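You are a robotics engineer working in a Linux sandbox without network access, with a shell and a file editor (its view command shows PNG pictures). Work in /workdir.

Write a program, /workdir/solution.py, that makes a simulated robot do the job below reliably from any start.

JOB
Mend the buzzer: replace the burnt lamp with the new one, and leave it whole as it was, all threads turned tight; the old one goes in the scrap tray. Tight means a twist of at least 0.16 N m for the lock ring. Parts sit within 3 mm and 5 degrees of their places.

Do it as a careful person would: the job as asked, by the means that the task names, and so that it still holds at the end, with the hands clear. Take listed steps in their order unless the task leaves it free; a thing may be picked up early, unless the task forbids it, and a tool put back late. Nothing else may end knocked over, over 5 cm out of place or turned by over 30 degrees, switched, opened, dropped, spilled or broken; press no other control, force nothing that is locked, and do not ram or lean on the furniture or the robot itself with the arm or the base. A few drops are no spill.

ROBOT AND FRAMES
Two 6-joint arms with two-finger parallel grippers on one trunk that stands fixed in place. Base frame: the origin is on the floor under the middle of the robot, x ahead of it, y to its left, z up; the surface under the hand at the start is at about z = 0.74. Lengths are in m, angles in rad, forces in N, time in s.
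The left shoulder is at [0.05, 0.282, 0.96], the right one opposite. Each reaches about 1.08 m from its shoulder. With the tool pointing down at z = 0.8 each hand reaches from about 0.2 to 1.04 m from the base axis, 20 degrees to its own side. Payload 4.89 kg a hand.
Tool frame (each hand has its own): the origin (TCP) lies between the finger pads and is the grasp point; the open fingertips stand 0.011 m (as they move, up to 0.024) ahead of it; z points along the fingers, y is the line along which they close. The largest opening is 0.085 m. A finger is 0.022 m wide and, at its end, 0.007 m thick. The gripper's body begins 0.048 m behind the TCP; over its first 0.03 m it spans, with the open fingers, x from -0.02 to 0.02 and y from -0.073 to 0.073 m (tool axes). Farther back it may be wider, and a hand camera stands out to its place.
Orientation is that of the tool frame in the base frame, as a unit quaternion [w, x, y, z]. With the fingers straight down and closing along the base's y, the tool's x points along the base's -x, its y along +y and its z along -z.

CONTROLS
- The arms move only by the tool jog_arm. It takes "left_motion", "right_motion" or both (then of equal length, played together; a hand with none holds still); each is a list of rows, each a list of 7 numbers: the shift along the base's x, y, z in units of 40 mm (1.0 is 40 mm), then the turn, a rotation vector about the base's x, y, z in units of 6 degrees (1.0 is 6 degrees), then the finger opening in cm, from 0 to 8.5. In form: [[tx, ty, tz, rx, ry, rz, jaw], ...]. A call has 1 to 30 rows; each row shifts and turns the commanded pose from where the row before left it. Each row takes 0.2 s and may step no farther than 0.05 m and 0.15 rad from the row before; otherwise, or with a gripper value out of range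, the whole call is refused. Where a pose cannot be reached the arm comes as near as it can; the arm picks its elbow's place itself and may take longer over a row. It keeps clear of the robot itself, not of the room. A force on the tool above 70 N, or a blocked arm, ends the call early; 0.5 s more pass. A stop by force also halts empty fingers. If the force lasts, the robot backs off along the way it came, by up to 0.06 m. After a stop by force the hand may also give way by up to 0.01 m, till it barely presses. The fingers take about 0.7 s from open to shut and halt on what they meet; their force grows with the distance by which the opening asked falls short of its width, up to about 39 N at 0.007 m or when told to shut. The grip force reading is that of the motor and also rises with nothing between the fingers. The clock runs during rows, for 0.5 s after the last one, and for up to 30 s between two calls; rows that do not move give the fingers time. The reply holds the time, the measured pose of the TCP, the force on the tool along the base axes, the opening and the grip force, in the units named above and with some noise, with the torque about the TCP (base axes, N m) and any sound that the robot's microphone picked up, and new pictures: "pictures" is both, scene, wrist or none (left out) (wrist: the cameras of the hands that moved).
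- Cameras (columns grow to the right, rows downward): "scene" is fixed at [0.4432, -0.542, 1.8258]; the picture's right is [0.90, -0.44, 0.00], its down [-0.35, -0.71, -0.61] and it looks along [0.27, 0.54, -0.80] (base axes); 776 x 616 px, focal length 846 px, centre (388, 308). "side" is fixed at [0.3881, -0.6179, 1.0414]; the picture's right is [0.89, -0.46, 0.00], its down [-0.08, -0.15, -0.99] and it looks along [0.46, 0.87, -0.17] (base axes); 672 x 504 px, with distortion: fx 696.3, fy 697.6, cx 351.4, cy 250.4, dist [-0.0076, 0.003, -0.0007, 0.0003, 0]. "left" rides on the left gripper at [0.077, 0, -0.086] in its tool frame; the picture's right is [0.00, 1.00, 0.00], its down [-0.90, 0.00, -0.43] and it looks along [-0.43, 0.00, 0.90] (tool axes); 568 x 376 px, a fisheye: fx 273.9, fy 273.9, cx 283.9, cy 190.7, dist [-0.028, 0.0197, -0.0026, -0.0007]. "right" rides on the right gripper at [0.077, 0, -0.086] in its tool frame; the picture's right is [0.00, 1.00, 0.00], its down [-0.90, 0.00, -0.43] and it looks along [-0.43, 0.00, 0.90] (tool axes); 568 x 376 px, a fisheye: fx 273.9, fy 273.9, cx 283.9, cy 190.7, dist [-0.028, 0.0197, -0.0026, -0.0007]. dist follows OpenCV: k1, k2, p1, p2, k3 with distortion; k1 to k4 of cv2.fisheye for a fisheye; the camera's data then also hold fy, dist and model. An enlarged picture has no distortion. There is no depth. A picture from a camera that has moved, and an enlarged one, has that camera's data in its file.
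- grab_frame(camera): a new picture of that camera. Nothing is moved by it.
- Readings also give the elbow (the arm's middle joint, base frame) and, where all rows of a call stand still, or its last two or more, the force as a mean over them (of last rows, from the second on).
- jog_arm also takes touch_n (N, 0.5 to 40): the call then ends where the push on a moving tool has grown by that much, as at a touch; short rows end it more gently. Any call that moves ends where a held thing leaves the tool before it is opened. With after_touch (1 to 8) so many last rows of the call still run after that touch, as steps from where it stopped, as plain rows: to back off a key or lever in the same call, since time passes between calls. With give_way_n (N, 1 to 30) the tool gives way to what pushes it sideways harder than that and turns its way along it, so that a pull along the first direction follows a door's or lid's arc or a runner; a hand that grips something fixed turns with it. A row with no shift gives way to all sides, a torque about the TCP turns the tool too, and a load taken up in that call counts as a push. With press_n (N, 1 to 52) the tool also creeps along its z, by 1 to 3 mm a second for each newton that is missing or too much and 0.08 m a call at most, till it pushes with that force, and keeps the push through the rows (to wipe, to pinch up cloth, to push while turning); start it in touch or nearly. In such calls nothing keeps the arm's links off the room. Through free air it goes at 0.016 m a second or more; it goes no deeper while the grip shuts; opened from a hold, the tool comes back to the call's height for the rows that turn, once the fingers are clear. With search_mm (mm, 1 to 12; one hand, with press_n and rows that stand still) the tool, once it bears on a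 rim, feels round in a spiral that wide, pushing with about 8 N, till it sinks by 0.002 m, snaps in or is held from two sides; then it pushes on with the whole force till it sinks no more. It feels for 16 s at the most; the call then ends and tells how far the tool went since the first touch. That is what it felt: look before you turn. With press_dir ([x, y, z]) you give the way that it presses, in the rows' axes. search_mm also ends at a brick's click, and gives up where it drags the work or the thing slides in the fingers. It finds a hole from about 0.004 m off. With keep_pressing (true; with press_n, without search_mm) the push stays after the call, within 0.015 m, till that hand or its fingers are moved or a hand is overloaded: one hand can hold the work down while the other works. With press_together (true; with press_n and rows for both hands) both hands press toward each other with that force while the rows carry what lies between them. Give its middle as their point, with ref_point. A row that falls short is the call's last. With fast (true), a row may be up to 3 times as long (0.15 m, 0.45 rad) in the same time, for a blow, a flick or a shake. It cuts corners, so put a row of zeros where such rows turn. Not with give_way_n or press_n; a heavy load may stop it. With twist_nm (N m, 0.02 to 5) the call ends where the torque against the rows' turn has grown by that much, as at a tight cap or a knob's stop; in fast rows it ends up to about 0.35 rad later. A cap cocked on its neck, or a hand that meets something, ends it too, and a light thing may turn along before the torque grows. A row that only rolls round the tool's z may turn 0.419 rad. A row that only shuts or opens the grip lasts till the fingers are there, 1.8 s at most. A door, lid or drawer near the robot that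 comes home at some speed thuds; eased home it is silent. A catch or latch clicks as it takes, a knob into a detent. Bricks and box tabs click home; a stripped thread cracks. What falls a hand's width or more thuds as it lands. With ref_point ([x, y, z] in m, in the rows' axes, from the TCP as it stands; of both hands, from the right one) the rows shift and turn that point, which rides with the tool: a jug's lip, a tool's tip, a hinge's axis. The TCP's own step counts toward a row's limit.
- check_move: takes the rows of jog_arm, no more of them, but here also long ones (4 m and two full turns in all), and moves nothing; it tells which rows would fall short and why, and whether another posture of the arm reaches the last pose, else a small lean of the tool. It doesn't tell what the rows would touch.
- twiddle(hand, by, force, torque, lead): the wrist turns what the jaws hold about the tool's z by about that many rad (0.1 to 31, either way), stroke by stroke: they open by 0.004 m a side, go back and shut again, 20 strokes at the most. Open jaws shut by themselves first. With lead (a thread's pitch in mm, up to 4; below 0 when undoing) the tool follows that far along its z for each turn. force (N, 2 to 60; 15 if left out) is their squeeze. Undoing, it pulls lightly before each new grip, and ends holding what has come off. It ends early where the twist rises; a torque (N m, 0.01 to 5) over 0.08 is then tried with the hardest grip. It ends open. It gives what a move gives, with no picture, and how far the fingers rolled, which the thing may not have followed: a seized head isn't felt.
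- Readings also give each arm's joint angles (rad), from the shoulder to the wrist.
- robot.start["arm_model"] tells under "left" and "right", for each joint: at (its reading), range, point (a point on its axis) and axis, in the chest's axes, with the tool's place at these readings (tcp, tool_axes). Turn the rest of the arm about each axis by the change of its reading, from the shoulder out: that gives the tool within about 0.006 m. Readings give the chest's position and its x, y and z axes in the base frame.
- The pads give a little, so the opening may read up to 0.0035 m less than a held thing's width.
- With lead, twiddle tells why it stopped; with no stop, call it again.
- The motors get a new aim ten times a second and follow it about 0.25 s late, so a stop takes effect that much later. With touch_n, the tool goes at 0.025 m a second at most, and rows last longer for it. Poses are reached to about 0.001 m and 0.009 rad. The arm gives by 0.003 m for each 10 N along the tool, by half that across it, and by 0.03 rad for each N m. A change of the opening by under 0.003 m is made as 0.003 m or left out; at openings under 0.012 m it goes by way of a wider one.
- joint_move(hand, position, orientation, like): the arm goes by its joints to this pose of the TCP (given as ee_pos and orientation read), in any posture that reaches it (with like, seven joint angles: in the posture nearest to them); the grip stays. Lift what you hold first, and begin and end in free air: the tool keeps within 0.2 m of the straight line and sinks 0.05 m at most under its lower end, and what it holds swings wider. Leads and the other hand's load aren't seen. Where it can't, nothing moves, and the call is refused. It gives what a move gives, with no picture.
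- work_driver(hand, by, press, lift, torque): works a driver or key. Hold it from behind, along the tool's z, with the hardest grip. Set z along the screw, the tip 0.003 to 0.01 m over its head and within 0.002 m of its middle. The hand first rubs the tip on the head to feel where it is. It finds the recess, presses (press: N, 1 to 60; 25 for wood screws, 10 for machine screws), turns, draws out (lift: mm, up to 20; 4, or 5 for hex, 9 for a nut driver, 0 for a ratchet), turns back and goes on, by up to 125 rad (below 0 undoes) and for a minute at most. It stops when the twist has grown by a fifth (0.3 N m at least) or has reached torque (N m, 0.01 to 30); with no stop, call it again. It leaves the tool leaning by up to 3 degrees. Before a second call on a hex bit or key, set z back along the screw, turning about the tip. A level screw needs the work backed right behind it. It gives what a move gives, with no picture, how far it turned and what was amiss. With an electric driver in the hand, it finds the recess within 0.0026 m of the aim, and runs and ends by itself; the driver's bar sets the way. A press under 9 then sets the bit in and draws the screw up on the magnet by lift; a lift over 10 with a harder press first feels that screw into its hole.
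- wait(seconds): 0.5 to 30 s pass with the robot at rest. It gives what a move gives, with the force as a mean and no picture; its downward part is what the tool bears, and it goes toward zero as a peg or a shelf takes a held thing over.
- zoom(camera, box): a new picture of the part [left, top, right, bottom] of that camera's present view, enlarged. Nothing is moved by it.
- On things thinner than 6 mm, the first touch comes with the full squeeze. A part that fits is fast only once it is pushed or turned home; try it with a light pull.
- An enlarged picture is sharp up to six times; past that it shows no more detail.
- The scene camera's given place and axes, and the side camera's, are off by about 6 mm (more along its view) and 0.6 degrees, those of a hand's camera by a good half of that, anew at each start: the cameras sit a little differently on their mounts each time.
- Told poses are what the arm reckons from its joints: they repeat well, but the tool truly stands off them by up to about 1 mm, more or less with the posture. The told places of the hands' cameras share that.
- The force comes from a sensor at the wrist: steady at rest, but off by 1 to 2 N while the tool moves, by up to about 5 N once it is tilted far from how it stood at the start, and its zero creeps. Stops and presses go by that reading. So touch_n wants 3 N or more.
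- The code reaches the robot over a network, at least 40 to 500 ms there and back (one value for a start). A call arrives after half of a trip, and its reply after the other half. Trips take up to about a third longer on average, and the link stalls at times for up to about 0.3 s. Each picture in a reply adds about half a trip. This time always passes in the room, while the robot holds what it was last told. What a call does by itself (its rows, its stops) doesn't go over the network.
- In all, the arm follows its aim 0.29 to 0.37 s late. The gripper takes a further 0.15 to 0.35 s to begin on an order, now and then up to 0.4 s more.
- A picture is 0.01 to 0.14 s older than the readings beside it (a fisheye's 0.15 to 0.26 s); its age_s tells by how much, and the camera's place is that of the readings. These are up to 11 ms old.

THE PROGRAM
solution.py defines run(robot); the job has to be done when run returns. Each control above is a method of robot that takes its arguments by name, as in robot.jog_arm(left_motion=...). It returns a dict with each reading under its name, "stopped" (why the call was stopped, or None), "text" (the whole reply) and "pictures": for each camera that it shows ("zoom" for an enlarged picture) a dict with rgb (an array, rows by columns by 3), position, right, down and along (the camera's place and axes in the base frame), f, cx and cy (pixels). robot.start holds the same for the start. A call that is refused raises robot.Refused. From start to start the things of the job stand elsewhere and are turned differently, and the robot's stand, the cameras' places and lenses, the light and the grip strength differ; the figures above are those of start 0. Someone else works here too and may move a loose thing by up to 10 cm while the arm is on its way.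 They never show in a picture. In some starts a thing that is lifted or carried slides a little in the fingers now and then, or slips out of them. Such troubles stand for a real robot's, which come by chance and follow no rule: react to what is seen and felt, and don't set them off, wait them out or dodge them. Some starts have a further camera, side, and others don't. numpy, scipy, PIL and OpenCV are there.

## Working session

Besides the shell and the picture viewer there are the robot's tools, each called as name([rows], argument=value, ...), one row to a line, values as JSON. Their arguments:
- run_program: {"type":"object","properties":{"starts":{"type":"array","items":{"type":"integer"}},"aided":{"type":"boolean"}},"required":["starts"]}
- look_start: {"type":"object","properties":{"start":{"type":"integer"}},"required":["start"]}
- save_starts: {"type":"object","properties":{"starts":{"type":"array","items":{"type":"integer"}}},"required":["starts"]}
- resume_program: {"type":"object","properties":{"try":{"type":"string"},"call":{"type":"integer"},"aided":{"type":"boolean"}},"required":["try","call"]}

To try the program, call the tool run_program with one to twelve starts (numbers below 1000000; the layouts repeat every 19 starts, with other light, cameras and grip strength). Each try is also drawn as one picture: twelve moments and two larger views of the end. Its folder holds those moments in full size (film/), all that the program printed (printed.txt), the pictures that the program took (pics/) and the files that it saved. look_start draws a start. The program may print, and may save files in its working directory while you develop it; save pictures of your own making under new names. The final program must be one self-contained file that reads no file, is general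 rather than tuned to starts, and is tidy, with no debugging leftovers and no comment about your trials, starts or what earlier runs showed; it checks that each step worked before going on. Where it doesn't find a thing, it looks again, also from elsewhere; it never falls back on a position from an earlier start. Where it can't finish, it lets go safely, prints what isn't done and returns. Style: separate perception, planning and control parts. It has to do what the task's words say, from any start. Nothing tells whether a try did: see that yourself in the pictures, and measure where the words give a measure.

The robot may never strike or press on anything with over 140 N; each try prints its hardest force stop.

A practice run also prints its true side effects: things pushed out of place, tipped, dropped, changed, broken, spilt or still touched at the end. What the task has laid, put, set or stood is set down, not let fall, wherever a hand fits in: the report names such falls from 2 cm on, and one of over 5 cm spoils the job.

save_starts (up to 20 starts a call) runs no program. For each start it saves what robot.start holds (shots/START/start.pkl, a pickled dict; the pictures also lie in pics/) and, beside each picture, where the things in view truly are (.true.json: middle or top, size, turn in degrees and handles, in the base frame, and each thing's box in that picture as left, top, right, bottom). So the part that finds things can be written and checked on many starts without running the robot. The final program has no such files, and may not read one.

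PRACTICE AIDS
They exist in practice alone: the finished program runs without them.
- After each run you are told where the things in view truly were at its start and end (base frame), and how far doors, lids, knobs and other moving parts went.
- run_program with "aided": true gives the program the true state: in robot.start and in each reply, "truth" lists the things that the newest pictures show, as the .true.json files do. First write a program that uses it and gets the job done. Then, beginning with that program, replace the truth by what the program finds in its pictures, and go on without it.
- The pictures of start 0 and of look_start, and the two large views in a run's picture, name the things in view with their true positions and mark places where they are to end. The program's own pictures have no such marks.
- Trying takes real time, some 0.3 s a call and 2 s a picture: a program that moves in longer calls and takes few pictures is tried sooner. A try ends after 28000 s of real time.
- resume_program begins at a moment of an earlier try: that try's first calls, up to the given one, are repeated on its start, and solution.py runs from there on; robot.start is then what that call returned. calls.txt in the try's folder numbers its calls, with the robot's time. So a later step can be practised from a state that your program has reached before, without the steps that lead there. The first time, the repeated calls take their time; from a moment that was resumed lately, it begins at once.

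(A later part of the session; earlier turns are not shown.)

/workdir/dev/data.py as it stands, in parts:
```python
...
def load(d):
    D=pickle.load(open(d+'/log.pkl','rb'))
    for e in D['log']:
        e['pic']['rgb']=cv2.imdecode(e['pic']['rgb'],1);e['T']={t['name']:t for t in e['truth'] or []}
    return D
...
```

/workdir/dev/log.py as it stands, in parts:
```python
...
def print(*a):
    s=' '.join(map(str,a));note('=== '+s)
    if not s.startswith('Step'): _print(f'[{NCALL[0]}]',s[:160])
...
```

run_program(starts=[300013,300014,300015,300016,300017,300018,300019,2036,2037,2039,2041,2042])

```text
start 300013: the program ran to its end; ended at 931 s after 365 calls; force stops 0; side effects: none; picture: runs/046_start300013/film.png
truly, at the start (base frame, m): red dome middle [0.735, 0.0, 0.811], turned -90.0 degrees; new lamp middle [0.761, -0.264, 0.747], turned 1.0 degrees; lock ring middle [0.735, 0.0, 0.79], turned -90.0 degrees; buzz scrap top [0.625, 0.206, 0.744], turned -70.0 degrees; scrap tray middle [0.625, 0.206, 0.754], turned -70.0 degrees; lamp holder middle [0.715, -0.2, 0.748], turned -90.0 degrees; buzzer base middle [0.735, 0.0, 0.768], turned -90.0 degrees; leaflet middle [0.96, -0.128, 0.873], turned -79.0 degrees
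truly, at the end (base frame, m): red dome middle [0.734, 0.0, 0.811], turned -89.0 degrees; new lamp middle [0.734, 0.0, 0.804], turned -99.0 degrees; lock ring middle [0.734, 0.0, 0.789], turned 96.0 degrees; burnt lamp middle [0.616, 0.194, 0.751], turned 120.0 degrees; buzz scrap top [0.625, 0.206, 0.744], turned -70.0 degrees; scrap tray middle [0.625, 0.206, 0.754], turned -70.0 degrees; lamp holder middle [0.715, -0.2, 0.748], turned -90.0 degrees
Step: take the lock ring off
Step: take the dome off
Step: put the burnt lamp in the tray
Step: put the new lamp in
Step: press the new lamp home
Step: put the dome on
Step: put the lock ring on
Step: turn the lock ring tight
The lock ring bears a twist of 0.41 N m.
Step: check the work and clear the hands
The buzzer is mended.

start 300014: the program ran to its end; ended at 913 s after 360 calls; force stops 0; side effects: none; picture: runs/046_start300014/film.png
truly, at the start (base frame, m): red dome middle [0.785, 0.0, 0.811], turned -90.0 degrees; new lamp middle [0.874, -0.01, 0.747], turned 82.0 degrees; lock ring middle [0.785, 0.0, 0.79], turned -90.0 degrees; buzz scrap top [0.829, 0.174, 0.744], turned -96.0 degrees; lamp holder middle [0.765, -0.2, 0.748], turned -90.0 degrees; scrap tray middle [0.829, 0.174, 0.754], turned -96.0 degrees; buzzer base middle [0.785, 0.0, 0.768], turned -90.0 degrees
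truly, at the end (base frame, m): red dome middle [0.785, 0.0, 0.811], turned -82.0 degrees; new lamp middle [0.784, 0.0, 0.804], turned -81.0 degrees; lock ring middle [0.784, 0.0, 0.789], turned -136.0 degrees; burnt lamp middle [0.813, 0.172, 0.752], turned 118.0 degrees; buzz scrap top [0.829, 0.174, 0.744], turned -96.0 degrees; lamp holder middle [0.765, -0.2, 0.748], turned -90.0 degrees; scrap tray middle [0.829, 0.174, 0.754], turned -96.0 degrees
Step: take the lock ring off
Step: take the dome off
Step: put the burnt lamp in the tray
Step: put the new lamp in
Step: press the new lamp home
Step: put the dome on
Step: put the lock ring on
Step: turn the lock ring tight
The lock ring bears a twist of 0.46 N m.
Step: check the work and clear the hands
The buzzer is mended.

start 300015: the program ran to its end; ended at 784 s after 381 calls; force stops 0; side effects: none; picture: runs/046_start300015/film.png
truly, at the start (base frame, m): red dome middle [0.735, -0.05, 0.811], turned -90.0 degrees; new lamp middle [0.6, -0.086, 0.747], turned 76.0 degrees; lock ring middle [0.735, -0.05, 0.79], turned -90.0 degrees; buzz scrap top [0.635, 0.165, 0.744], turned -68.0 degrees; lamp holder middle [0.715, -0.25, 0.748], turned -90.0 degrees; scrap tray middle [0.635, 0.165, 0.754], turned -68.0 degrees; buzzer base middle [0.735, -0.05, 0.768], turned -90.0 degrees
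truly, at the end (base frame, m): red dome middle [0.735, -0.05, 0.811], turned -90.0 degrees; new lamp middle [0.735, -0.05, 0.804], turned -82.0 degrees; lock ring middle [0.735, -0.05, 0.79], turned 125.0 degrees; burnt lamp middle [0.622, 0.158, 0.752], turned 120.0 degrees; buzz scrap top [0.635, 0.165, 0.744], turned -68.0 degrees; lamp holder middle [0.715, -0.25, 0.748], turned -90.0 degrees; scrap tray middle [0.635, 0.165, 0.754], turned -68.0 degrees; buzzer base middle [0.735, -0.05, 0.768], turned -90.0 degrees
Step: take the lock ring off
Step: take the dome off
Step: put the burnt lamp in the tray
Step: put the new lamp in
Step: press the new lamp home
Step: put the dome on
Step: put the lock ring on
Step: turn the lock ring tight
The lock ring bears a twist of 0.50 N m.
Step: check the work and clear the hands
The buzzer is mended.

start 300016: the program ran to its end; ended at 1039 s after 409 calls; force stops 0; side effects: none; picture: runs/046_start300016/film.png
truly, at the start (base frame, m): red dome middle [0.785, -0.05, 0.811], turned -90.0 degrees; new lamp middle [0.885, -0.184, 0.747], turned -127.0 degrees; lock ring middle [0.785, -0.05, 0.79], turned -90.0 degrees; buzz scrap top [0.87, 0.172, 0.744], turned -120.0 degrees; lamp holder middle [0.765, -0.25, 0.748], turned -90.0 degrees; scrap tray middle [0.87, 0.172, 0.754], turned -120.0 degrees; buzzer base middle [0.785, -0.05, 0.768], turned -90.0 degrees
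truly, at the end (base frame, m): red dome middle [0.785, -0.051, 0.811], turned -87.0 degrees; new lamp middle [0.785, -0.05, 0.804], turned -82.0 degrees; lock ring middle [0.785, -0.05, 0.789], turned -124.0 degrees; burnt lamp middle [0.866, 0.17, 0.752], turned 152.0 degrees; buzz scrap top [0.87, 0.172, 0.744], turned -120.0 degrees; lamp holder middle [0.765, -0.25, 0.748], turned -90.0 degrees
Step: take the lock ring off
Setback: the lock ring slipped out of the fingers
Step: take the lock ring off
Step: take the dome off
Step: put the burnt lamp in the tray
Step: put the new lamp in
Step: press the new lamp home
Step: put the dome on
Step: put the lock ring on
Step: turn the lock ring tight
The lock ring bears a twist of 0.42 N m.
Step: check the work and clear the hands
The buzzer is mended.

start 300017: the program ran to its end; ended at 749 s after 342 calls; force stops 0; side effects: none; picture: runs/046_start300017/film.png
truly, at the start (base frame, m): red dome middle [0.785, 0.05, 0.811], turned -90.0 degrees; new lamp middle [0.688, -0.057, 0.747], turned -11.0 degrees; lock ring middle [0.785, 0.05, 0.79], turned -90.0 degrees; buzz scrap top [0.783, 0.301, 0.744], turned -118.0 degrees; lamp holder middle [0.765, -0.15, 0.748], turned -90.0 degrees; scrap tray middle [0.783, 0.301, 0.754], turned -118.0 degrees; buzzer base middle [0.785, 0.05, 0.768], turned -90.0 degrees
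truly, at the end (base frame, m): red dome middle [0.786, 0.049, 0.811], turned -91.0 degrees; new lamp middle [0.785, 0.05, 0.804], turned -91.0 degrees; lock ring middle [0.785, 0.05, 0.789], turned 75.0 degrees; burnt lamp middle [0.78, 0.297, 0.752], turned 58.0 degrees; buzz scrap top [0.783, 0.301, 0.744], turned -118.0 degrees; scrap tray middle [0.783, 0.301, 0.754], turned -118.0 degrees; lamp holder middle [0.765, -0.15, 0.748], turned -90.0 degrees
Step: take the lock ring off
Step: take the dome off
Step: put the burnt lamp in the tray
Step: put the new lamp in
Step: press the new lamp home
Step: put the dome on
Step: put the lock ring on
Step: turn the lock ring tight
The lock ring bears a twist of 0.53 N m.
Step: check the work and clear the hands
The buzzer is mended.

start 300018: the program ran to its end; ended at 763 s after 348 calls; force stops 0; side effects: none; picture: runs/046_start300018/film.png
truly, at the start (base frame, m): red dome middle [0.785, 0.05, 0.811], turned -90.0 degrees; new lamp middle [0.579, -0.147, 0.747], turned 92.0 degrees; lock ring middle [0.785, 0.05, 0.79], turned -90.0 degrees; buzz scrap top [0.82, 0.274, 0.744], turned -62.0 degrees; scrap tray middle [0.82, 0.274, 0.754], turned -62.0 degrees; lamp holder middle [0.765, -0.15, 0.748], turned -90.0 degrees; buzzer base middle [0.785, 0.05, 0.768], turned -90.0 degrees
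truly, at the end (base frame, m): red dome middle [0.785, 0.05, 0.811], turned -91.0 degrees; new lamp middle [0.785, 0.049, 0.804], turned -90.0 degrees; lock ring middle [0.785, 0.049, 0.789], turned 96.0 degrees; burnt lamp middle [0.806, 0.266, 0.752], turned 120.0 degrees; buzz scrap top [0.821, 0.274, 0.744], turned -62.0 degrees; scrap tray middle [0.821, 0.274, 0.754], turned -62.0 degrees; lamp holder middle [0.765, -0.15, 0.748], turned -90.0 degrees
Step: take the lock ring off
Step: take the dome off
Step: put the burnt lamp in the tray
Step: put the new lamp in
Step: press the new lamp home
Step: put the dome on
Step: put the lock ring on
Step: turn the lock ring tight
The lock ring bears a twist of 0.41 N m.
Step: check the work and clear the hands
The buzzer is mended.

start 300019: the program ran to its end; ended at 868 s after 395 calls; force stops 0; side effects: none; picture: runs/046_start300019/film.png
truly, at the start (base frame, m): red dome middle [0.785, -0.05, 0.811], turned -90.0 degrees; new lamp middle [0.617, -0.141, 0.747], turned -126.0 degrees; lock ring middle [0.785, -0.05, 0.79], turned -90.0 degrees; buzz scrap top [0.707, 0.191, 0.744], turned -60.0 degrees; scrap tray middle [0.707, 0.191, 0.754], turned -60.0 degrees; lamp holder middle [0.664, -0.161, 0.748], turned -87.0 degrees; buzzer base middle [0.785, -0.05, 0.768], turned -90.0 degrees
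truly, at the end (base frame, m): red dome middle [0.785, -0.051, 0.811], turned -88.0 degrees; new lamp middle [0.785, -0.05, 0.804], turned -81.0 degrees; lock ring middle [0.785, -0.05, 0.789], turned -132.0 degrees; burnt lamp middle [0.696, 0.18, 0.752], turned 120.0 degrees; buzz scrap top [0.707, 0.191, 0.744], turned -60.0 degrees; lamp holder middle [0.664, -0.161, 0.748], turned -87.0 degrees; scrap tray middle [0.707, 0.191, 0.754], turned -60.0 degrees
Step: take the lock ring off
Step: take the dome off
Step: put the burnt lamp in the tray
Step: put the new lamp in
Step: press the new lamp home
Step: put the dome on
Step: put the lock ring on
Setback: the fingers missed the lock ring
Step: put the lock ring on
Step: turn the lock ring tight
The lock ring bears a twist of 0.74 N m.
Step: check the work and clear the hands
The buzzer is mended.

start 2036: the program ran to its end; ended at 824 s after 364 calls; force stops 0; side effects: none; picture: runs/046_start2036/film.png
truly, at the start (base frame, m): red dome middle [0.735, 0.0, 0.811], turned -90.0 degrees; new lamp middle [0.761, -0.264, 0.747], turned 1.0 degrees; lock ring middle [0.735, 0.0, 0.79], turned -90.0 degrees; buzz scrap top [0.625, 0.206, 0.744], turned -70.0 degrees; scrap tray middle [0.625, 0.206, 0.754], turned -70.0 degrees; lamp holder middle [0.715, -0.2, 0.748], turned -90.0 degrees; buzzer base middle [0.735, 0.0, 0.768], turned -90.0 degrees
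truly, at the end (base frame, m): red dome middle [0.735, -0.001, 0.811], turned -90.0 degrees; new lamp middle [0.735, -0.001, 0.804], turned -98.0 degrees; lock ring middle [0.735, -0.001, 0.789], turned 96.0 degrees; burnt lamp middle [0.603, 0.19, 0.751], turned 114.0 degrees; buzz scrap top [0.625, 0.206, 0.744], turned -70.0 degrees; scrap tray middle [0.625, 0.206, 0.754], turned -70.0 degrees; lamp holder middle [0.715, -0.2, 0.748], turned -90.0 degrees
Step: take the lock ring off
Step: take the dome off
Step: put the burnt lamp in the tray
Step: put the new lamp in
Step: press the new lamp home
Step: put the dome on
Step: put the lock ring on
Step: turn the lock ring tight
The lock ring bears a twist of 0.43 N m.
Step: check the work and clear the hands
The buzzer is mended.

start 2037: the program ran to its end; ended at 790 s after 359 calls; force stops 0; side effects: none; picture: runs/046_start2037/film.png
truly, at the start (base frame, m): red dome middle [0.785, 0.0, 0.811], turned -90.0 degrees; new lamp middle [0.874, -0.011, 0.747], turned 82.0 degrees; lock ring middle [0.785, 0.0, 0.79], turned -90.0 degrees; buzz scrap top [0.829, 0.174, 0.744], turned -96.0 degrees; lamp holder middle [0.765, -0.2, 0.748], turned -90.0 degrees; scrap tray middle [0.829, 0.174, 0.754], turned -96.0 degrees; buzzer base middle [0.785, 0.0, 0.768], turned -90.0 degrees
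truly, at the end (base frame, m): red dome middle [0.785, 0.0, 0.811], turned -89.0 degrees; lock ring middle [0.785, 0.0, 0.789], turned -134.0 degrees; burnt lamp middle [0.813, 0.173, 0.752], turned 119.0 degrees; buzz scrap top [0.829, 0.174, 0.744], turned -96.0 degrees; lamp holder middle [0.765, -0.2, 0.748], turned -90.0 degrees; scrap tray middle [0.829, 0.174, 0.754], turned -96.0 degrees
Step: take the lock ring off
Step: take the dome off
Step: put the burnt lamp in the tray
Step: put the new lamp in
Step: press the new lamp home
Step: put the dome on
Step: put the lock ring on
Step: turn the lock ring tight
The lock ring bears a twist of 0.69 N m.
Step: check the work and clear the hands
The buzzer is mended.

start 2039: the program ran to its end; ended at 795 s after 370 calls; force stops 0; side effects: none; picture: runs/046_start2039/film.png
truly, at the start (base frame, m): red dome middle [0.785, -0.05, 0.811], turned -90.0 degrees; new lamp middle [0.885, -0.184, 0.747], turned -127.0 degrees; lock ring middle [0.785, -0.05, 0.79], turned -90.0 degrees; buzz scrap top [0.87, 0.172, 0.744], turned -120.0 degrees; lamp holder middle [0.765, -0.25, 0.748], turned -90.0 degrees; buzzer base middle [0.785, -0.05, 0.768], turned -90.0 degrees
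truly, at the end (base frame, m): red dome middle [0.784, -0.051, 0.811], turned -91.0 degrees; new lamp middle [0.784, -0.051, 0.804], turned -100.0 degrees; lock ring middle [0.784, -0.051, 0.789], turned 93.0 degrees; burnt lamp middle [0.87, 0.173, 0.752], turned -29.0 degrees; buzz scrap top [0.87, 0.172, 0.744], turned -120.0 degrees; lamp holder middle [0.765, -0.25, 0.748], turned -90.0 degrees
Step: take the lock ring off
Step: take the dome off
Step: put the burnt lamp in the tray
Step: put the new lamp in
Step: press the new lamp home
Step: put the dome on
Step: put the lock ring on
Step: turn the lock ring tight
The lock ring bears a twist of 0.60 N m.
Step: check the work and clear the hands
The buzzer is mended.

start 2041: the program ran to its end; ended at 991 s after 395 calls; force stops 0; side effects: none; picture: runs/046_start2041/film.png
truly, at the start (base frame, m): red dome middle [0.785, 0.05, 0.811], turned -90.0 degrees; new lamp middle [0.579, -0.147, 0.747], turned 92.0 degrees; lock ring middle [0.785, 0.05, 0.79], turned -90.0 degrees; buzz scrap top [0.82, 0.274, 0.744], turned -62.0 degrees; scrap tray middle [0.82, 0.274, 0.754], turned -62.0 degrees; lamp holder middle [0.765, -0.15, 0.748], turned -90.0 degrees; buzzer base middle [0.785, 0.05, 0.768], turned -90.0 degrees
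truly, at the end (base frame, m): red dome middle [0.784, 0.05, 0.811], turned -89.0 degrees; new lamp middle [0.785, 0.05, 0.804], turned -91.0 degrees; lock ring middle [0.785, 0.05, 0.789], turned 95.0 degrees; burnt lamp middle [0.822, 0.275, 0.752], turned -60.0 degrees; buzz scrap top [0.82, 0.274, 0.744], turned -62.0 degrees; scrap tray middle [0.82, 0.274, 0.754], turned -62.0 degrees; lamp holder middle [0.765, -0.15, 0.748], turned -90.0 degrees
Step: take the lock ring off
Step: take the dome off
Step: put the burnt lamp in the tray
Step: put the new lamp in
Setback: the fingers missed the new lamp
Step: put the new lamp in
Step: press the new lamp home
Step: put the dome on
Step: put the lock ring on
Step: turn the lock ring tight
The lock ring bears a twist of 0.46 N m.
Step: check the work and clear the hands
The buzzer is mended.

start 2042: the program ran to its end; ended at 813 s after 351 calls; force stops 0; side effects: none; picture: runs/046_start2042/film.png
truly, at the start (base frame, m): red dome middle [0.785, -0.05, 0.811], turned -90.0 degrees; new lamp middle [0.617, -0.141, 0.747], turned -126.0 degrees; lock ring middle [0.785, -0.05, 0.79], turned -90.0 degrees; buzz scrap top [0.707, 0.191, 0.744], turned -60.0 degrees; lamp holder middle [0.664, -0.161, 0.748], turned -87.0 degrees; scrap tray middle [0.707, 0.191, 0.754], turned -60.0 degrees; buzzer base middle [0.785, -0.05, 0.768], turned -90.0 degrees
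truly, at the end (base frame, m): red dome middle [0.785, -0.051, 0.811], turned -88.0 degrees; new lamp middle [0.785, -0.05, 0.804], turned -80.0 degrees; lock ring middle [0.785, -0.05, 0.789], turned -131.0 degrees; burnt lamp middle [0.7, 0.177, 0.751], turned 121.0 degrees; buzz scrap top [0.707, 0.191, 0.744], turned -60.0 degrees; lamp holder middle [0.664, -0.161, 0.748], turned -87.0 degrees; scrap tray middle [0.707, 0.191, 0.754], turned -60.0 degrees
Step: take the lock ring off
Step: take the dome off
Step: put the burnt lamp in the tray
Step: put the new lamp in
Step: press the new lamp home
Step: put the dome on
Step: put the lock ring on
Step: turn the lock ring tight
The lock ring bears a twist of 0.50 N m.
Step: check the work and clear the hands
The buzzer is mended.
```

```bash
cd /workdir; python3 - <<'E'
import glob,os
from PIL import Image,ImageDraw
rows=[]
for n,sl in ((2037,slice(-16,-4)),(300019,slice(-17,-5)),(2041,slice(22,34)),(300016,slice(15,27))):
    fs=sorted(glob.glob(f'runs/046_start{n}/pics/*zoom.png'))[sl];rows+= [(n,f) for f in fs]
W=250;C=6;M=Image.new('RGB',(W*C,W*4));M2=Image.new('RGB',(W*C,W*4))
for i,(n,f) in enumerate(rows):
    im=Image.open(f).convert('RGB').resize((W,W));ImageDraw.Draw(im).text((4,4),f'{n} {os.path.basename(f)[:3]}',fill=(255,255,0))
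    (M if i<24 else M2).paste(im,((i%C)*W,((i%24)//C)*W))
M.save('tmp/a.png');M2.save('tmp/b.png')
E
```

```text
(no output)
```

View /workdir/tmp/a.png

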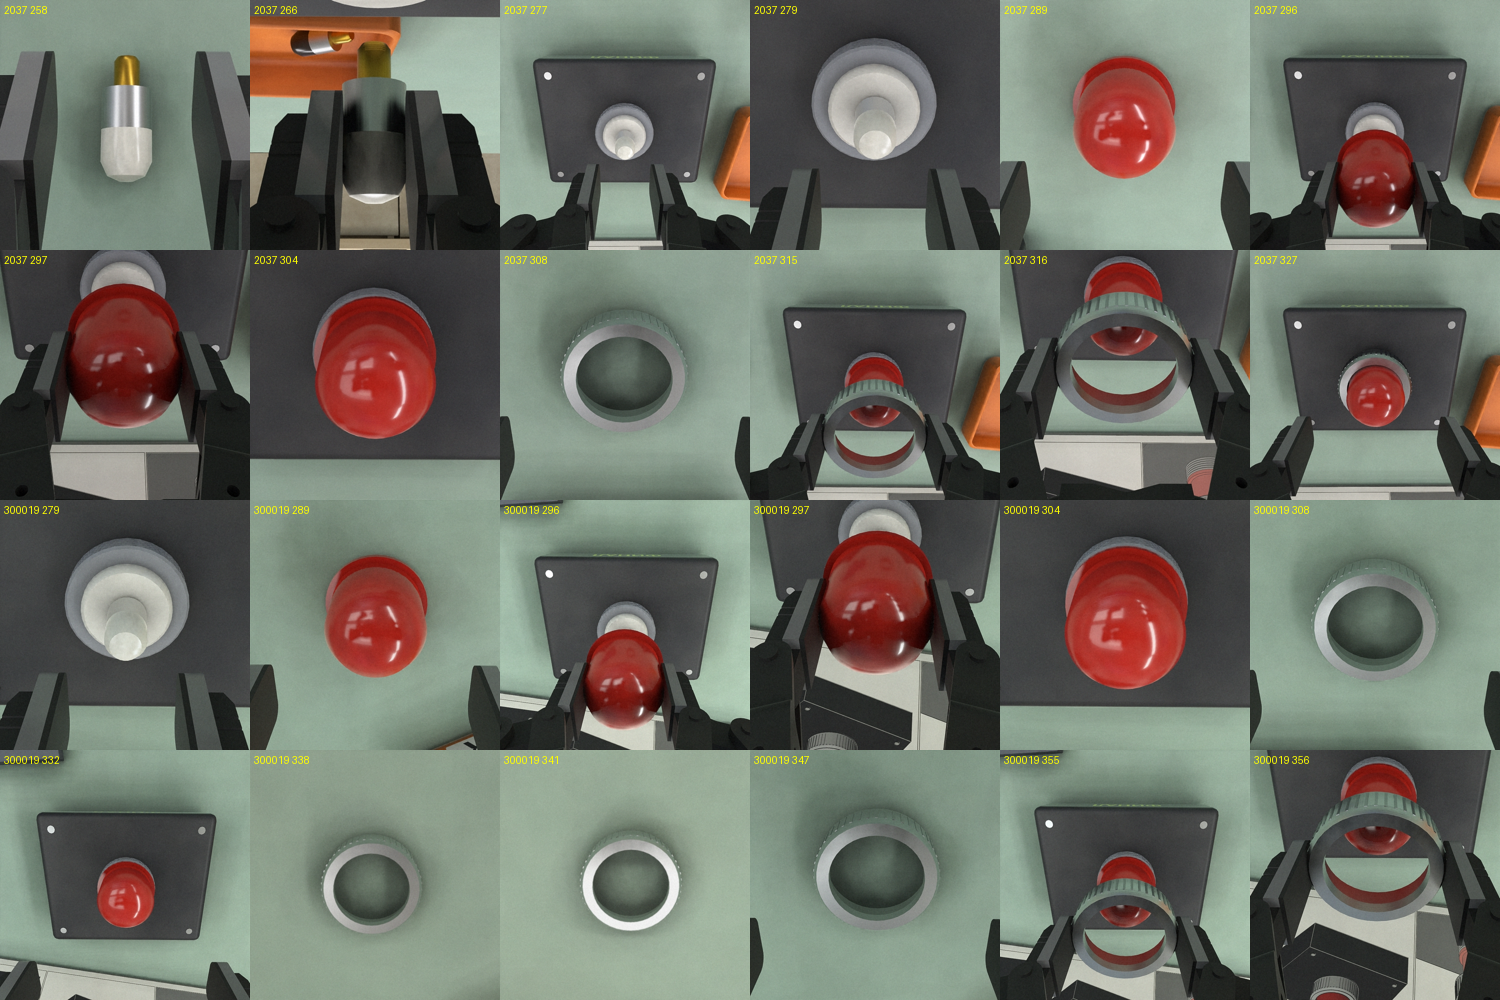

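View /workdir/tmp/b.png

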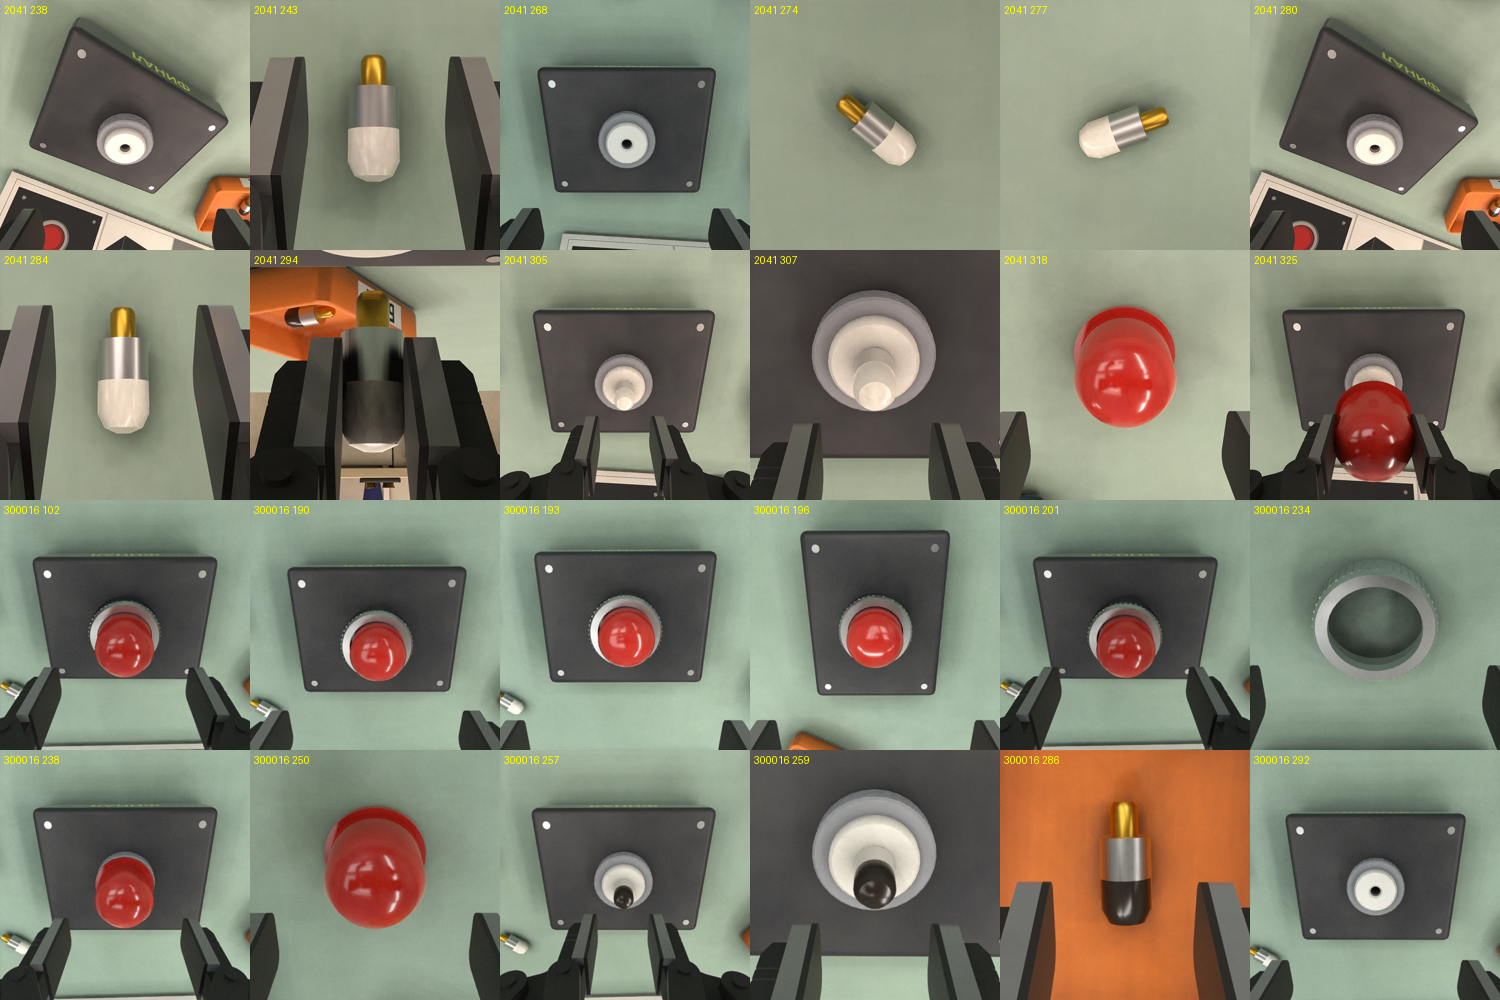

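```bash
cd /workdir && python3 - <<'E'
import json,numpy as np
def aim(n,p,z=0.748):
    d=json.load(open(f'runs/046_start{n}/pics/{p}_zoom.json'));P=np.array(d['position'])
    from PIL import Image
    w,h=Image.open(f'runs/046_start{n}/pics/{p}_zoom.png').size
    a=np.array(d['along'])+np.array(d['right'])*(w/2-d['cx'])/d['f']+np.array(d['down'])*(h/2-d['cy'])/d['f']
    return (P+a*(z-P[2])/a[2])[:2]
for n,a,b in((300019,308,347),(2041,243,284)):
    A,B=aim(n,a),aim(n,b);print(n,A.round(3),B.round(3),round(float(np.linalg.norm(A-B)),3))
E
cmp solution.py bak/solution_044_clean.py && tail -2 runs/046_start2037/calls.txt && cat > solution.py <<'E'
def run(robot):
    robot.jog_arm(right_motion=[[0.55,0.9,-0.2,0,0,0,8.5]]*10)
    for c in ("scene","left","right"):
        print(c,[(t["name"],t.get("centre"),t.get("tilt")) for t in robot.grab_frame(camera=c)["truth"] if "lamp" in t["name"] or "ring" in t["name"] or "dome" in t["name"]])
E
```

```text
300019 [ 0.634 -0.014] [0.582 0.038] 0.074
2041 [ 0.581 -0.149] [ 0.629 -0.177] 0.055
358 786.1 s check_move
359 790.2 s jog_arm
```

resume_program(try="046_start2037", call=359, aided=true)

```text
start 2037: the program ran to its end; ended at 793 s after 4 calls; force stops 0; side effects: none; picture: runs/047_start2037/film.png
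truly, at the start (base frame, m): red dome middle [0.785, 0.0, 0.811], turned -90.0 degrees; new lamp middle [0.874, -0.011, 0.747], turned 82.0 degrees; lock ring middle [0.785, 0.0, 0.79], turned -90.0 degrees; buzz scrap top [0.829, 0.174, 0.744], turned -96.0 degrees; lamp holder middle [0.765, -0.2, 0.748], turned -90.0 degrees; scrap tray middle [0.829, 0.174, 0.754], turned -96.0 degrees; buzzer base middle [0.785, 0.0, 0.768], turned -90.0 degrees
truly, at the end (base frame, m): red dome middle [0.785, 0.0, 0.811], turned -89.0 degrees; lock ring middle [0.785, 0.0, 0.789], turned -134.0 degrees; burnt lamp middle [0.813, 0.173, 0.752], turned 119.0 degrees; buzz scrap top [0.829, 0.174, 0.744], turned -96.0 degrees; buzzer base middle [0.785, 0.0, 0.768], turned -90.0 degrees; scrap tray middle [0.829, 0.174, 0.754], turned -96.0 degrees; lamp holder middle [0.765, -0.2, 0.748], turned -90.0 degrees; leaflet middle [1.056, -0.046, 0.873], turned -90.0 degrees
scene [('red dome', [0.785, 0.0, 0.811], 0), ('lock ring', [0.785, 0.0, 0.789], 0), ('burnt lamp', [0.813, 0.173, 0.752], 90), ('lamp holder', [0.765, -0.2, 0.748], 0)]
left [('red dome', [0.785, 0.0, 0.811], 0), ('lock ring', [0.785, 0.0, 0.789], 0), ('burnt lamp', [0.813, 0.173, 0.752], 90), ('lamp holder', [0.765, -0.2, 0.748], 0)]
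right [('red dome', [0.785, 0.0, 0.811], 0), ('lock ring', [0.785, 0.0, 0.789], 0), ('burnt lamp', [0.813, 0.173, 0.752], 90), ('lamp holder', [0.765, -0.2, 0.748], 0)]
```

```bash
cd /workdir && cp bak/solution_044_clean.py solution.py && cmp solution.py runs/046_start2037/solution.py && md5sum solution.py && python3 -m py_compile solution.py && grep -nE "truth|pickle|\bopen\(|AWK|^import|^from" solution.py; grep -n "#" solution.py | grep -v "# ====\|# ----" | cut -c1-150
```

```text
10f41aae313c3bc3b4e16ff82f8e0f65  solution.py
8:from contextlib import suppress
9:from functools import lru_cache
10:from itertools import combinations, islice, product
11:from typing import NamedTuple
13:import cv2
14:import numpy as np
15:from scipy import ndimage, optimize
16:from scipy.spatial.transform import Rotation
19:# Models
181:    height: float       # from the part's middle
254:TABLE_HEIGHT = 0.74     # roughly; it is measured before anything is touched
304:        self.base = None        # middle of the base's top, x along its short side
305:        self.tray = None        # middle of the tray's underside, x along its short side
306:        self.holder = None      # a box round the lamp holder
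307:        self.leaflet = None     # a box round the leaflet
308:        self.bare = None        # points of the table top, and how far each is from anything
309:        self.fitted = {RING, DOME, OLD_LAMP}    # the parts that sit on the base's neck
310:        self.lies = {}          # where each loose part was last seen or left
311:        self.lost = {}          # where each missing part was last known to be
390:# Perception
393:PIXEL_MIDDLE = 0.5      # pixel coordinates count from the corner of the first pixel
655:                  | self._unexplained(1.8 * RING.radius, inward > 0.08, known))     # a ring on its edge
767:GRAIN = 0.0002          # cell of a part's cross-section picture
799:    normals = unit(ends - part.section) * [1, -1]  # outward, as (radial, axial)
836:    FAINT, CLEAR = 0.012, 0.035     # change of log brightness per pixel
840:        self.scale = view.focal[0] / length(near - view.pose.p)  # pixels per metre
1037:# Planning
1041:TRAVEL_HEIGHT, CARRY_HEIGHT = 0.105, 0.032     # over the table, of an empty hand and of a load
1042:HOVER = 0.05            # from this height over a grip the part gets a last look
1043:REACH = 0.93            # from a shoulder to the wrist; the robot is asked about each pose as well
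1044:WRIST = 0.242           # from the TCP back to the wrist
1045:LEAN = 45 * DEG         # the farthest that a hand leans near the table
1064:    floored: bool       # the fingertips go right down to what the part lies on
1065:    stage: int          # how many more grips it takes until the part can be fitted
1067:    slack: float = 0.0  # how much narrower the part may get by turning between the fingers
1342:# Control
1359:        self.heard = ""     # the sounds since this was last cleared
1376:    CREEP = 0.002       # shift per row where a touch is expected
1378:    SIDE_GIVE = 0.00015     # per newton
1383:        self.jaw = FULL_OPENING     # the opening last asked for
1524:# The job
1527:SURE, PLAIN = 0.3, 0.38     # the agreements from which a part counts as seen, and as seen beyond doubt
1571:    SURVEY_DOUBT = 0.04     # how far off a survey may place the base
1876:    RING_GRIP = 0.009       # height of the fingertips over the base's top while they turn the ring
1878:    TIGHT = 0.4             # N m, safely over the 0.16 that is asked for
2061:            arm.press_down(force, aside=(upright - arm.slack_place) * [1, 1, 0])   # a slanting push would cock it
```

```bash
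cd /workdir && md5sum solution.py bak/solution_044_clean.py && wc -l solution.py && ls runs | tail -15 && sed -n 205,275p runs/046_start2037/calls.txt | cut -c1-200 && cat runs/046_start2037/printed.txt
```

```text
10f41aae313c3bc3b4e16ff82f8e0f65  solution.py
10f41aae313c3bc3b4e16ff82f8e0f65  bak/solution_044_clean.py
2145 solution.py
045_start300011
045_start300012
046_start2036
046_start2037
046_start2039
046_start2041
046_start2042
046_start300013
046_start300014
046_start300015
046_start300016
046_start300017
046_start300018
046_start300019
047_start2037
205 420.5 s zoom
206 422.3 s jog_arm
207 428.6 s jog_arm
208 430.1 s jog_arm
209 431.6 s jog_arm
210 434.9 s check_move
211 438.8 s jog_arm
212 443.1 s jog_arm
213 444.7 s wait
214 446.2 s jog_arm
215 448.6 s jog_arm
216 448.6 s zoom
217 451.4 s jog_arm
218 451.4 s check_move
219 457.8 s jog_arm
220 457.8 s zoom
221 459.6 s jog_arm
222 466.1 s jog_arm
223 467.4 s jog_arm
224 469.1 s jog_arm
225 470.6 s jog_arm
226 470.8 s check_move
227 477.1 s jog_arm
228 477.2 s zoom
229 478.9 s jog_arm
230 481.9 s jog_arm
231 483.5 s wait
232 485.7 s jog_arm
233 487.3 s wait
234 488.8 s jog_arm
235 491.5 s jog_arm
236 491.6 s check_move
237 496.9 s jog_arm
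238 497.0 s zoom
239 498.4 s jog_arm
240 498.4 s zoom
241 500.4 s jog_arm
242 504.6 s jog_arm
243 506.9 s jog_arm
244 509.2 s jog_arm
245 511.3 s jog_arm
246 514.3 s jog_arm
247 514.4 s check_move
248 517.5 s jog_arm
249 517.5 s zoom
250 519.1 s jog_arm
251 525.2 s jog_arm
252 527.4 s jog_arm
253 528.9 s jog_arm
254 529.1 s check_move
255 532.4 s jog_arm
256 532.5 s zoom
257 532.6 s zoom
258 534.4 s jog_arm
259 540.3 s jog_arm
260 541.8 s wait
261 543.7 s jog_arm
262 546.6 s jog_arm
263 546.7 s zoom
264 549.7 s jog_arm
265 549.7 s check_move
266 552.6 s jog_arm
267 552.7 s zoom
268 554.3 s jog_arm
269 560.2 s jog_arm
270 562.6 s jog_arm
271 564.1 s jog_arm
272 564.3 s check_move
273 567.4 s jog_arm
274 567.5 s zoom
275 567.6 s zoom
Step: take the lock ring off
Step: take the dome off
Step: put the burnt lamp in the tray
Step: put the new lamp in
Step: press the new lamp home
Step: put the dome on
Step: put the lock ring on
Step: turn the lock ring tight
The lock ring bears a twist of 0.69 N m.
Step: check the work and clear the hands
The buzzer is mended.
```

```bash
cd /workdir && cat > solution.py <<'EOF'
def run(robot):
    for cam in ("scene", "left", "right"):
        r = robot.grab_frame(camera=cam)
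        print(cam, r.get("truth"))
EOF
ls runs/046_start2037 runs/046_start2037/pics | tail -50
```

```text
194_zoom.json
194_zoom.png
201_zoom.json
201_zoom.png
203_zoom.json
203_zoom.png
225_left.json
225_left.png
230_zoom.json
230_zoom.png
237_zoom.json
237_zoom.png
241_zoom.json
241_zoom.png
253_zoom.json
253_zoom.png
258_zoom.json
258_zoom.png
266_zoom.json
266_zoom.png
277_zoom.json
277_zoom.png
279_zoom.json
279_zoom.png
289_zoom.json
289_zoom.png
296_zoom.json
296_zoom.png
297_zoom.json
297_zoom.png
304_zoom.json
304_zoom.png
308_zoom.json
308_zoom.png
315_zoom.json
315_zoom.png
316_zoom.json
316_zoom.png
327_zoom.json
327_zoom.png
394_zoom.json
394_zoom.png
396_zoom.json
396_zoom.png
403_zoom.json
403_zoom.png
404_left.json
404_left.png
405_zoom.json
405_zoom.png
```

resume_program(try="046_start2037", call=257, aided=true)

```text
start 2037: the program ran to its end; ended at 533 s after 3 calls; force stops 0; side effects: buzz dome is still touched; picture: runs/048_start2037/film.png
truly, at the start (base frame, m): red dome middle [0.785, 0.0, 0.811], turned -90.0 degrees; new lamp middle [0.874, -0.011, 0.747], turned 82.0 degrees; lock ring middle [0.785, 0.0, 0.79], turned -90.0 degrees; buzz scrap top [0.829, 0.174, 0.744], turned -96.0 degrees; lamp holder middle [0.765, -0.2, 0.748], turned -90.0 degrees; scrap tray middle [0.829, 0.174, 0.754], turned -96.0 degrees; buzzer base middle [0.785, 0.0, 0.768], turned -90.0 degrees
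truly, at the end (base frame, m): red dome middle [0.784, 0.0, 0.86], turned -90.0 degrees; new lamp middle [0.785, 0.0, 0.804], turned -98.0 degrees; lock ring middle [0.631, 0.0, 0.748], turned -92.0 degrees; burnt lamp middle [0.813, 0.173, 0.752], turned 119.0 degrees; buzz scrap top [0.829, 0.174, 0.744], turned -96.0 degrees; buzzer base middle [0.785, 0.0, 0.768], turned -90.0 degrees; scrap tray middle [0.829, 0.174, 0.754], turned -96.0 degrees; lamp holder middle [0.765, -0.2, 0.748], turned -90.0 degrees; leaflet middle [1.056, -0.046, 0.873], turned -90.0 degrees
.42, 0.193, 0.265], 'yaw': -90.0, 'tilt': 0, 'foot_top_z': [0.74, 1.005]}]
left [{'name': 'red dome', 'centre': [0.784, 0.0, 0.86], 'size': [0.049, 0.049, 0.042], 'yaw': -90.0, 'tilt': 0, 'foot_top_z': [0.839, 0.881]}, {'name': 'new lamp', 'centre': [0.785, 0.0, 0.804], 'size': [0.015, 0.015, 0.036], 'yaw': -98.0, 'tilt': 0, 'foot_top_z': [0.786, 0.823]}, {'name': 'lock ring', 'centre': [0.631, 0.0, 0.748], 'size': [0.06, 0.06, 0.017], 'yaw': -92.0, 'tilt': 0, 'foot_top_z': [0.74, 0.757]}, {'name': 'burnt lamp', 'centre': [0.813, 0.173, 0.752], 'size': [0.015, 0.015, 0.036], 'yaw': 119.0, 'tilt': 90, 'foot_top_z': [0.743, 0.76]}, {'name': 'buzz scrap', 'top': [0.829, 0.174, 0.744], 'size': [0.122, 0.092], 'yaw': -96.0}, {'name': 'buzzer base', 'centre': [0.785, 0.0, 0.768], 'size': [0.15, 0.12, 0.056], 'yaw': -90.0, 'tilt': 0, 'foot_top_z': [0.74, 0.796]}, {'name': 'scrap tray', 'centre': [0.829, 0.174, 0.754], 'size': [0.13, 0.1, 0.028], 'yaw': -96.0, 'tilt': 0, 'foot_top_z': [0.74, 0.768]}, {'name': 'lamp holder', 'centre': [0.765, -0.2, 0.748], 'size': [0.11, 0.05, 0.016], 'yaw': -90.0, 'tilt': 0, 'foot_top_z': [0.74, 0.756]}, {'name': 'leaflet', 'centre': [1.056, -0.046, 0.873], 'size': [0.42, 0.193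, 0.265], 'yaw': -90.0, 'tilt': 0, 'foot_top_z': [0.74, 1.005]}]
right [{'name': 'red dome', 'centre': [0.784, 0.0, 0.86], 'size': [0.049, 0.049, 0.042], 'yaw': -90.0, 'tilt': 0, 'foot_top_z': [0.839, 0.881]}, {'name': 'new lamp', 'centre': [0.785, 0.0, 0.804], 'size': [0.015, 0.015, 0.036], 'yaw': -98.0, 'tilt': 0, 'foot_top_z': [0.786, 0.823]}, {'name': 'lock ring', 'centre': [0.631, 0.0, 0.748], 'size': [0.06, 0.06, 0.017], 'yaw': -92.0, 'tilt': 0, 'foot_top_z': [0.74, 0.757]}, {'name': 'burnt lamp', 'centre': [0.813, 0.173, 0.752], 'size': [0.015, 0.015, 0.036], 'yaw': 119.0, 'tilt': 90, 'foot_top_z': [0.743, 0.76]}, {'name': 'buzz scrap', 'top': [0.829, 0.174, 0.744], 'size': [0.122, 0.092], 'yaw': -96.0}, {'name': 'buzzer base', 'centre': [0.785, 0.0, 0.768], 'size': [0.15, 0.12, 0.056], 'yaw': -90.0, 'tilt': 0, 'foot_top_z': [0.74, 0.796]}, {'name': 'scrap tray', 'centre': [0.829, 0.174, 0.754], 'size': [0.13, 0.1, 0.028], 'yaw': -96.0, 'tilt': 0, 'foot_top_z': [0.74, 0.768]}, {'name': 'lamp holder', 'centre': [0.765, -0.2, 0.748], 'size': [0.11, 0.05, 0.016], 'yaw': -90.0, 'tilt': 0, 'foot_top_z': [0.74, 0.756]}, {'name': 'leaflet', 'centre': [1.056, -0.046, 0.873], 'size': [0.42, 0.193, 0.265], 'yaw': -90.0, 'tilt': 0, 'foot_top_z': [0.74, 1.005]}]
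```

```bash
cd /workdir && cp bak/solution_044_clean.py solution.py && md5sum solution.py && python3 -m py_compile solution.py && echo compiled
python3 - <<'EOF'
import glob, json
rows=set()
for f in glob.glob('/workdir/**/*.true.json', recursive=True):
    d=json.load(open(f))
    things=d if isinstance(d,list) else d.get('things') or d.get('truth') or []
    by={t.get('name'):t for t in things if isinstance(t,dict)}
    b=by.get('buzzer base')
    for n in ('burnt lamp','new lamp'):
        l=by.get(n)
        if b and l and 'centre' in l and abs(l['centre'][0]-b['centre'][0])<0.01 and abs(l['centre'][1]-b['centre'][1])<0.01:
            rows.add((n, round(l['centre'][2]-b['centre'][2],3), f.split('/')[3]))
for r in sorted(rows)[:30]: print(r)
EOF
grep -n -i "LAMP_[A-Z_]* =" solution.py | head -20; grep -rn "burnt lamp" runs/0[0-2]*/printed.txt 2>/dev/null | cut -c1-330 | head -8
```

```text
10f41aae313c3bc3b4e16ff82f8e0f65  solution.py
compiled
1885:        self.lamp_is_home = self.ring_is_tight = self.checked = False
2070:        self.lamp_is_home = True
runs/005_start0/printed.txt:17:    burnt lamp [0.785, 0.0, 0.804] [0.015, 0.015, 0.036] -90.0 0 [0.786, 0.823]
runs/006_start0/printed.txt:7:    burnt lamp [0.785, 0.0, 0.804] [0.015, 0.015, 0.036] -60.0 0 [0.786, 0.823]
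runs/006_start0/printed.txt:25:    burnt lamp [0.785, 0.0, 0.814] [0.015, 0.015, 0.036] -95.0 0 [0.795, 0.832]
runs/007_start0/printed.txt:5:    burnt lamp [0.785, 0.0, 0.804] [0.015, 0.015, 0.036] 49.0 0 [0.786, 0.823]
runs/007_start0/printed.txt:8:    burnt lamp [0.785, 0.0, 0.804] [0.015, 0.015, 0.036] -166.0 0 [0.786, 0.823]
runs/007_start0/printed.txt:11:    burnt lamp [0.785, 0.0, 0.804] [0.015, 0.015, 0.036] -31.0 0 [0.786, 0.823]
runs/007_start0/printed.txt:14:    burnt lamp [0.785, 0.0, 0.804] [0.015, 0.015, 0.036] 108.0 0 [0.786, 0.823]
runs/007_start0/printed.txt:17:    burnt lamp [0.785, 0.0, 0.804] [0.015, 0.015, 0.036] -112.0 0 [0.786, 0.823]
```

View /workdir/runs/046_start2037/film.png

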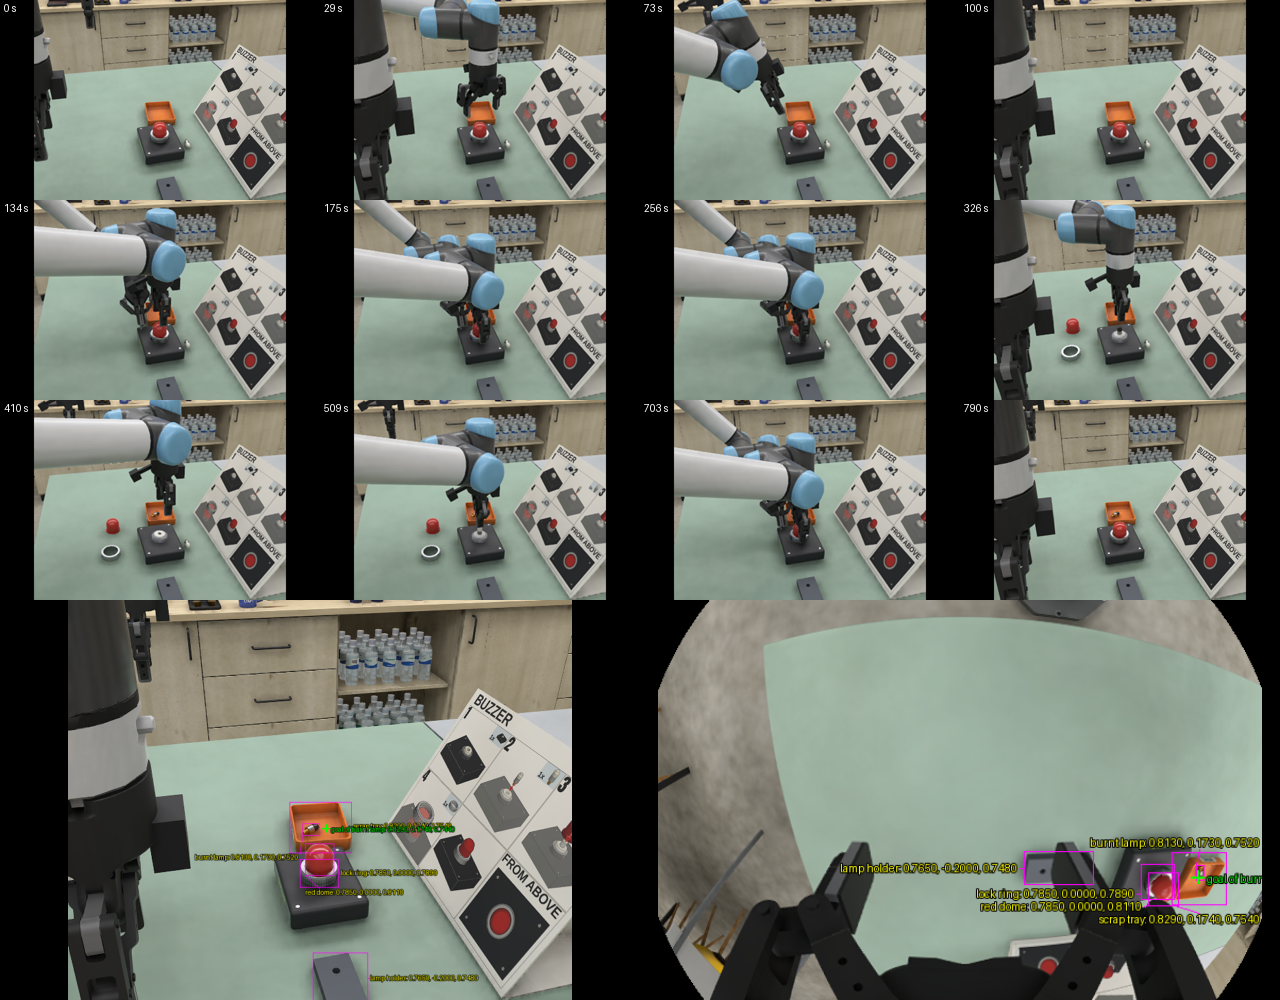

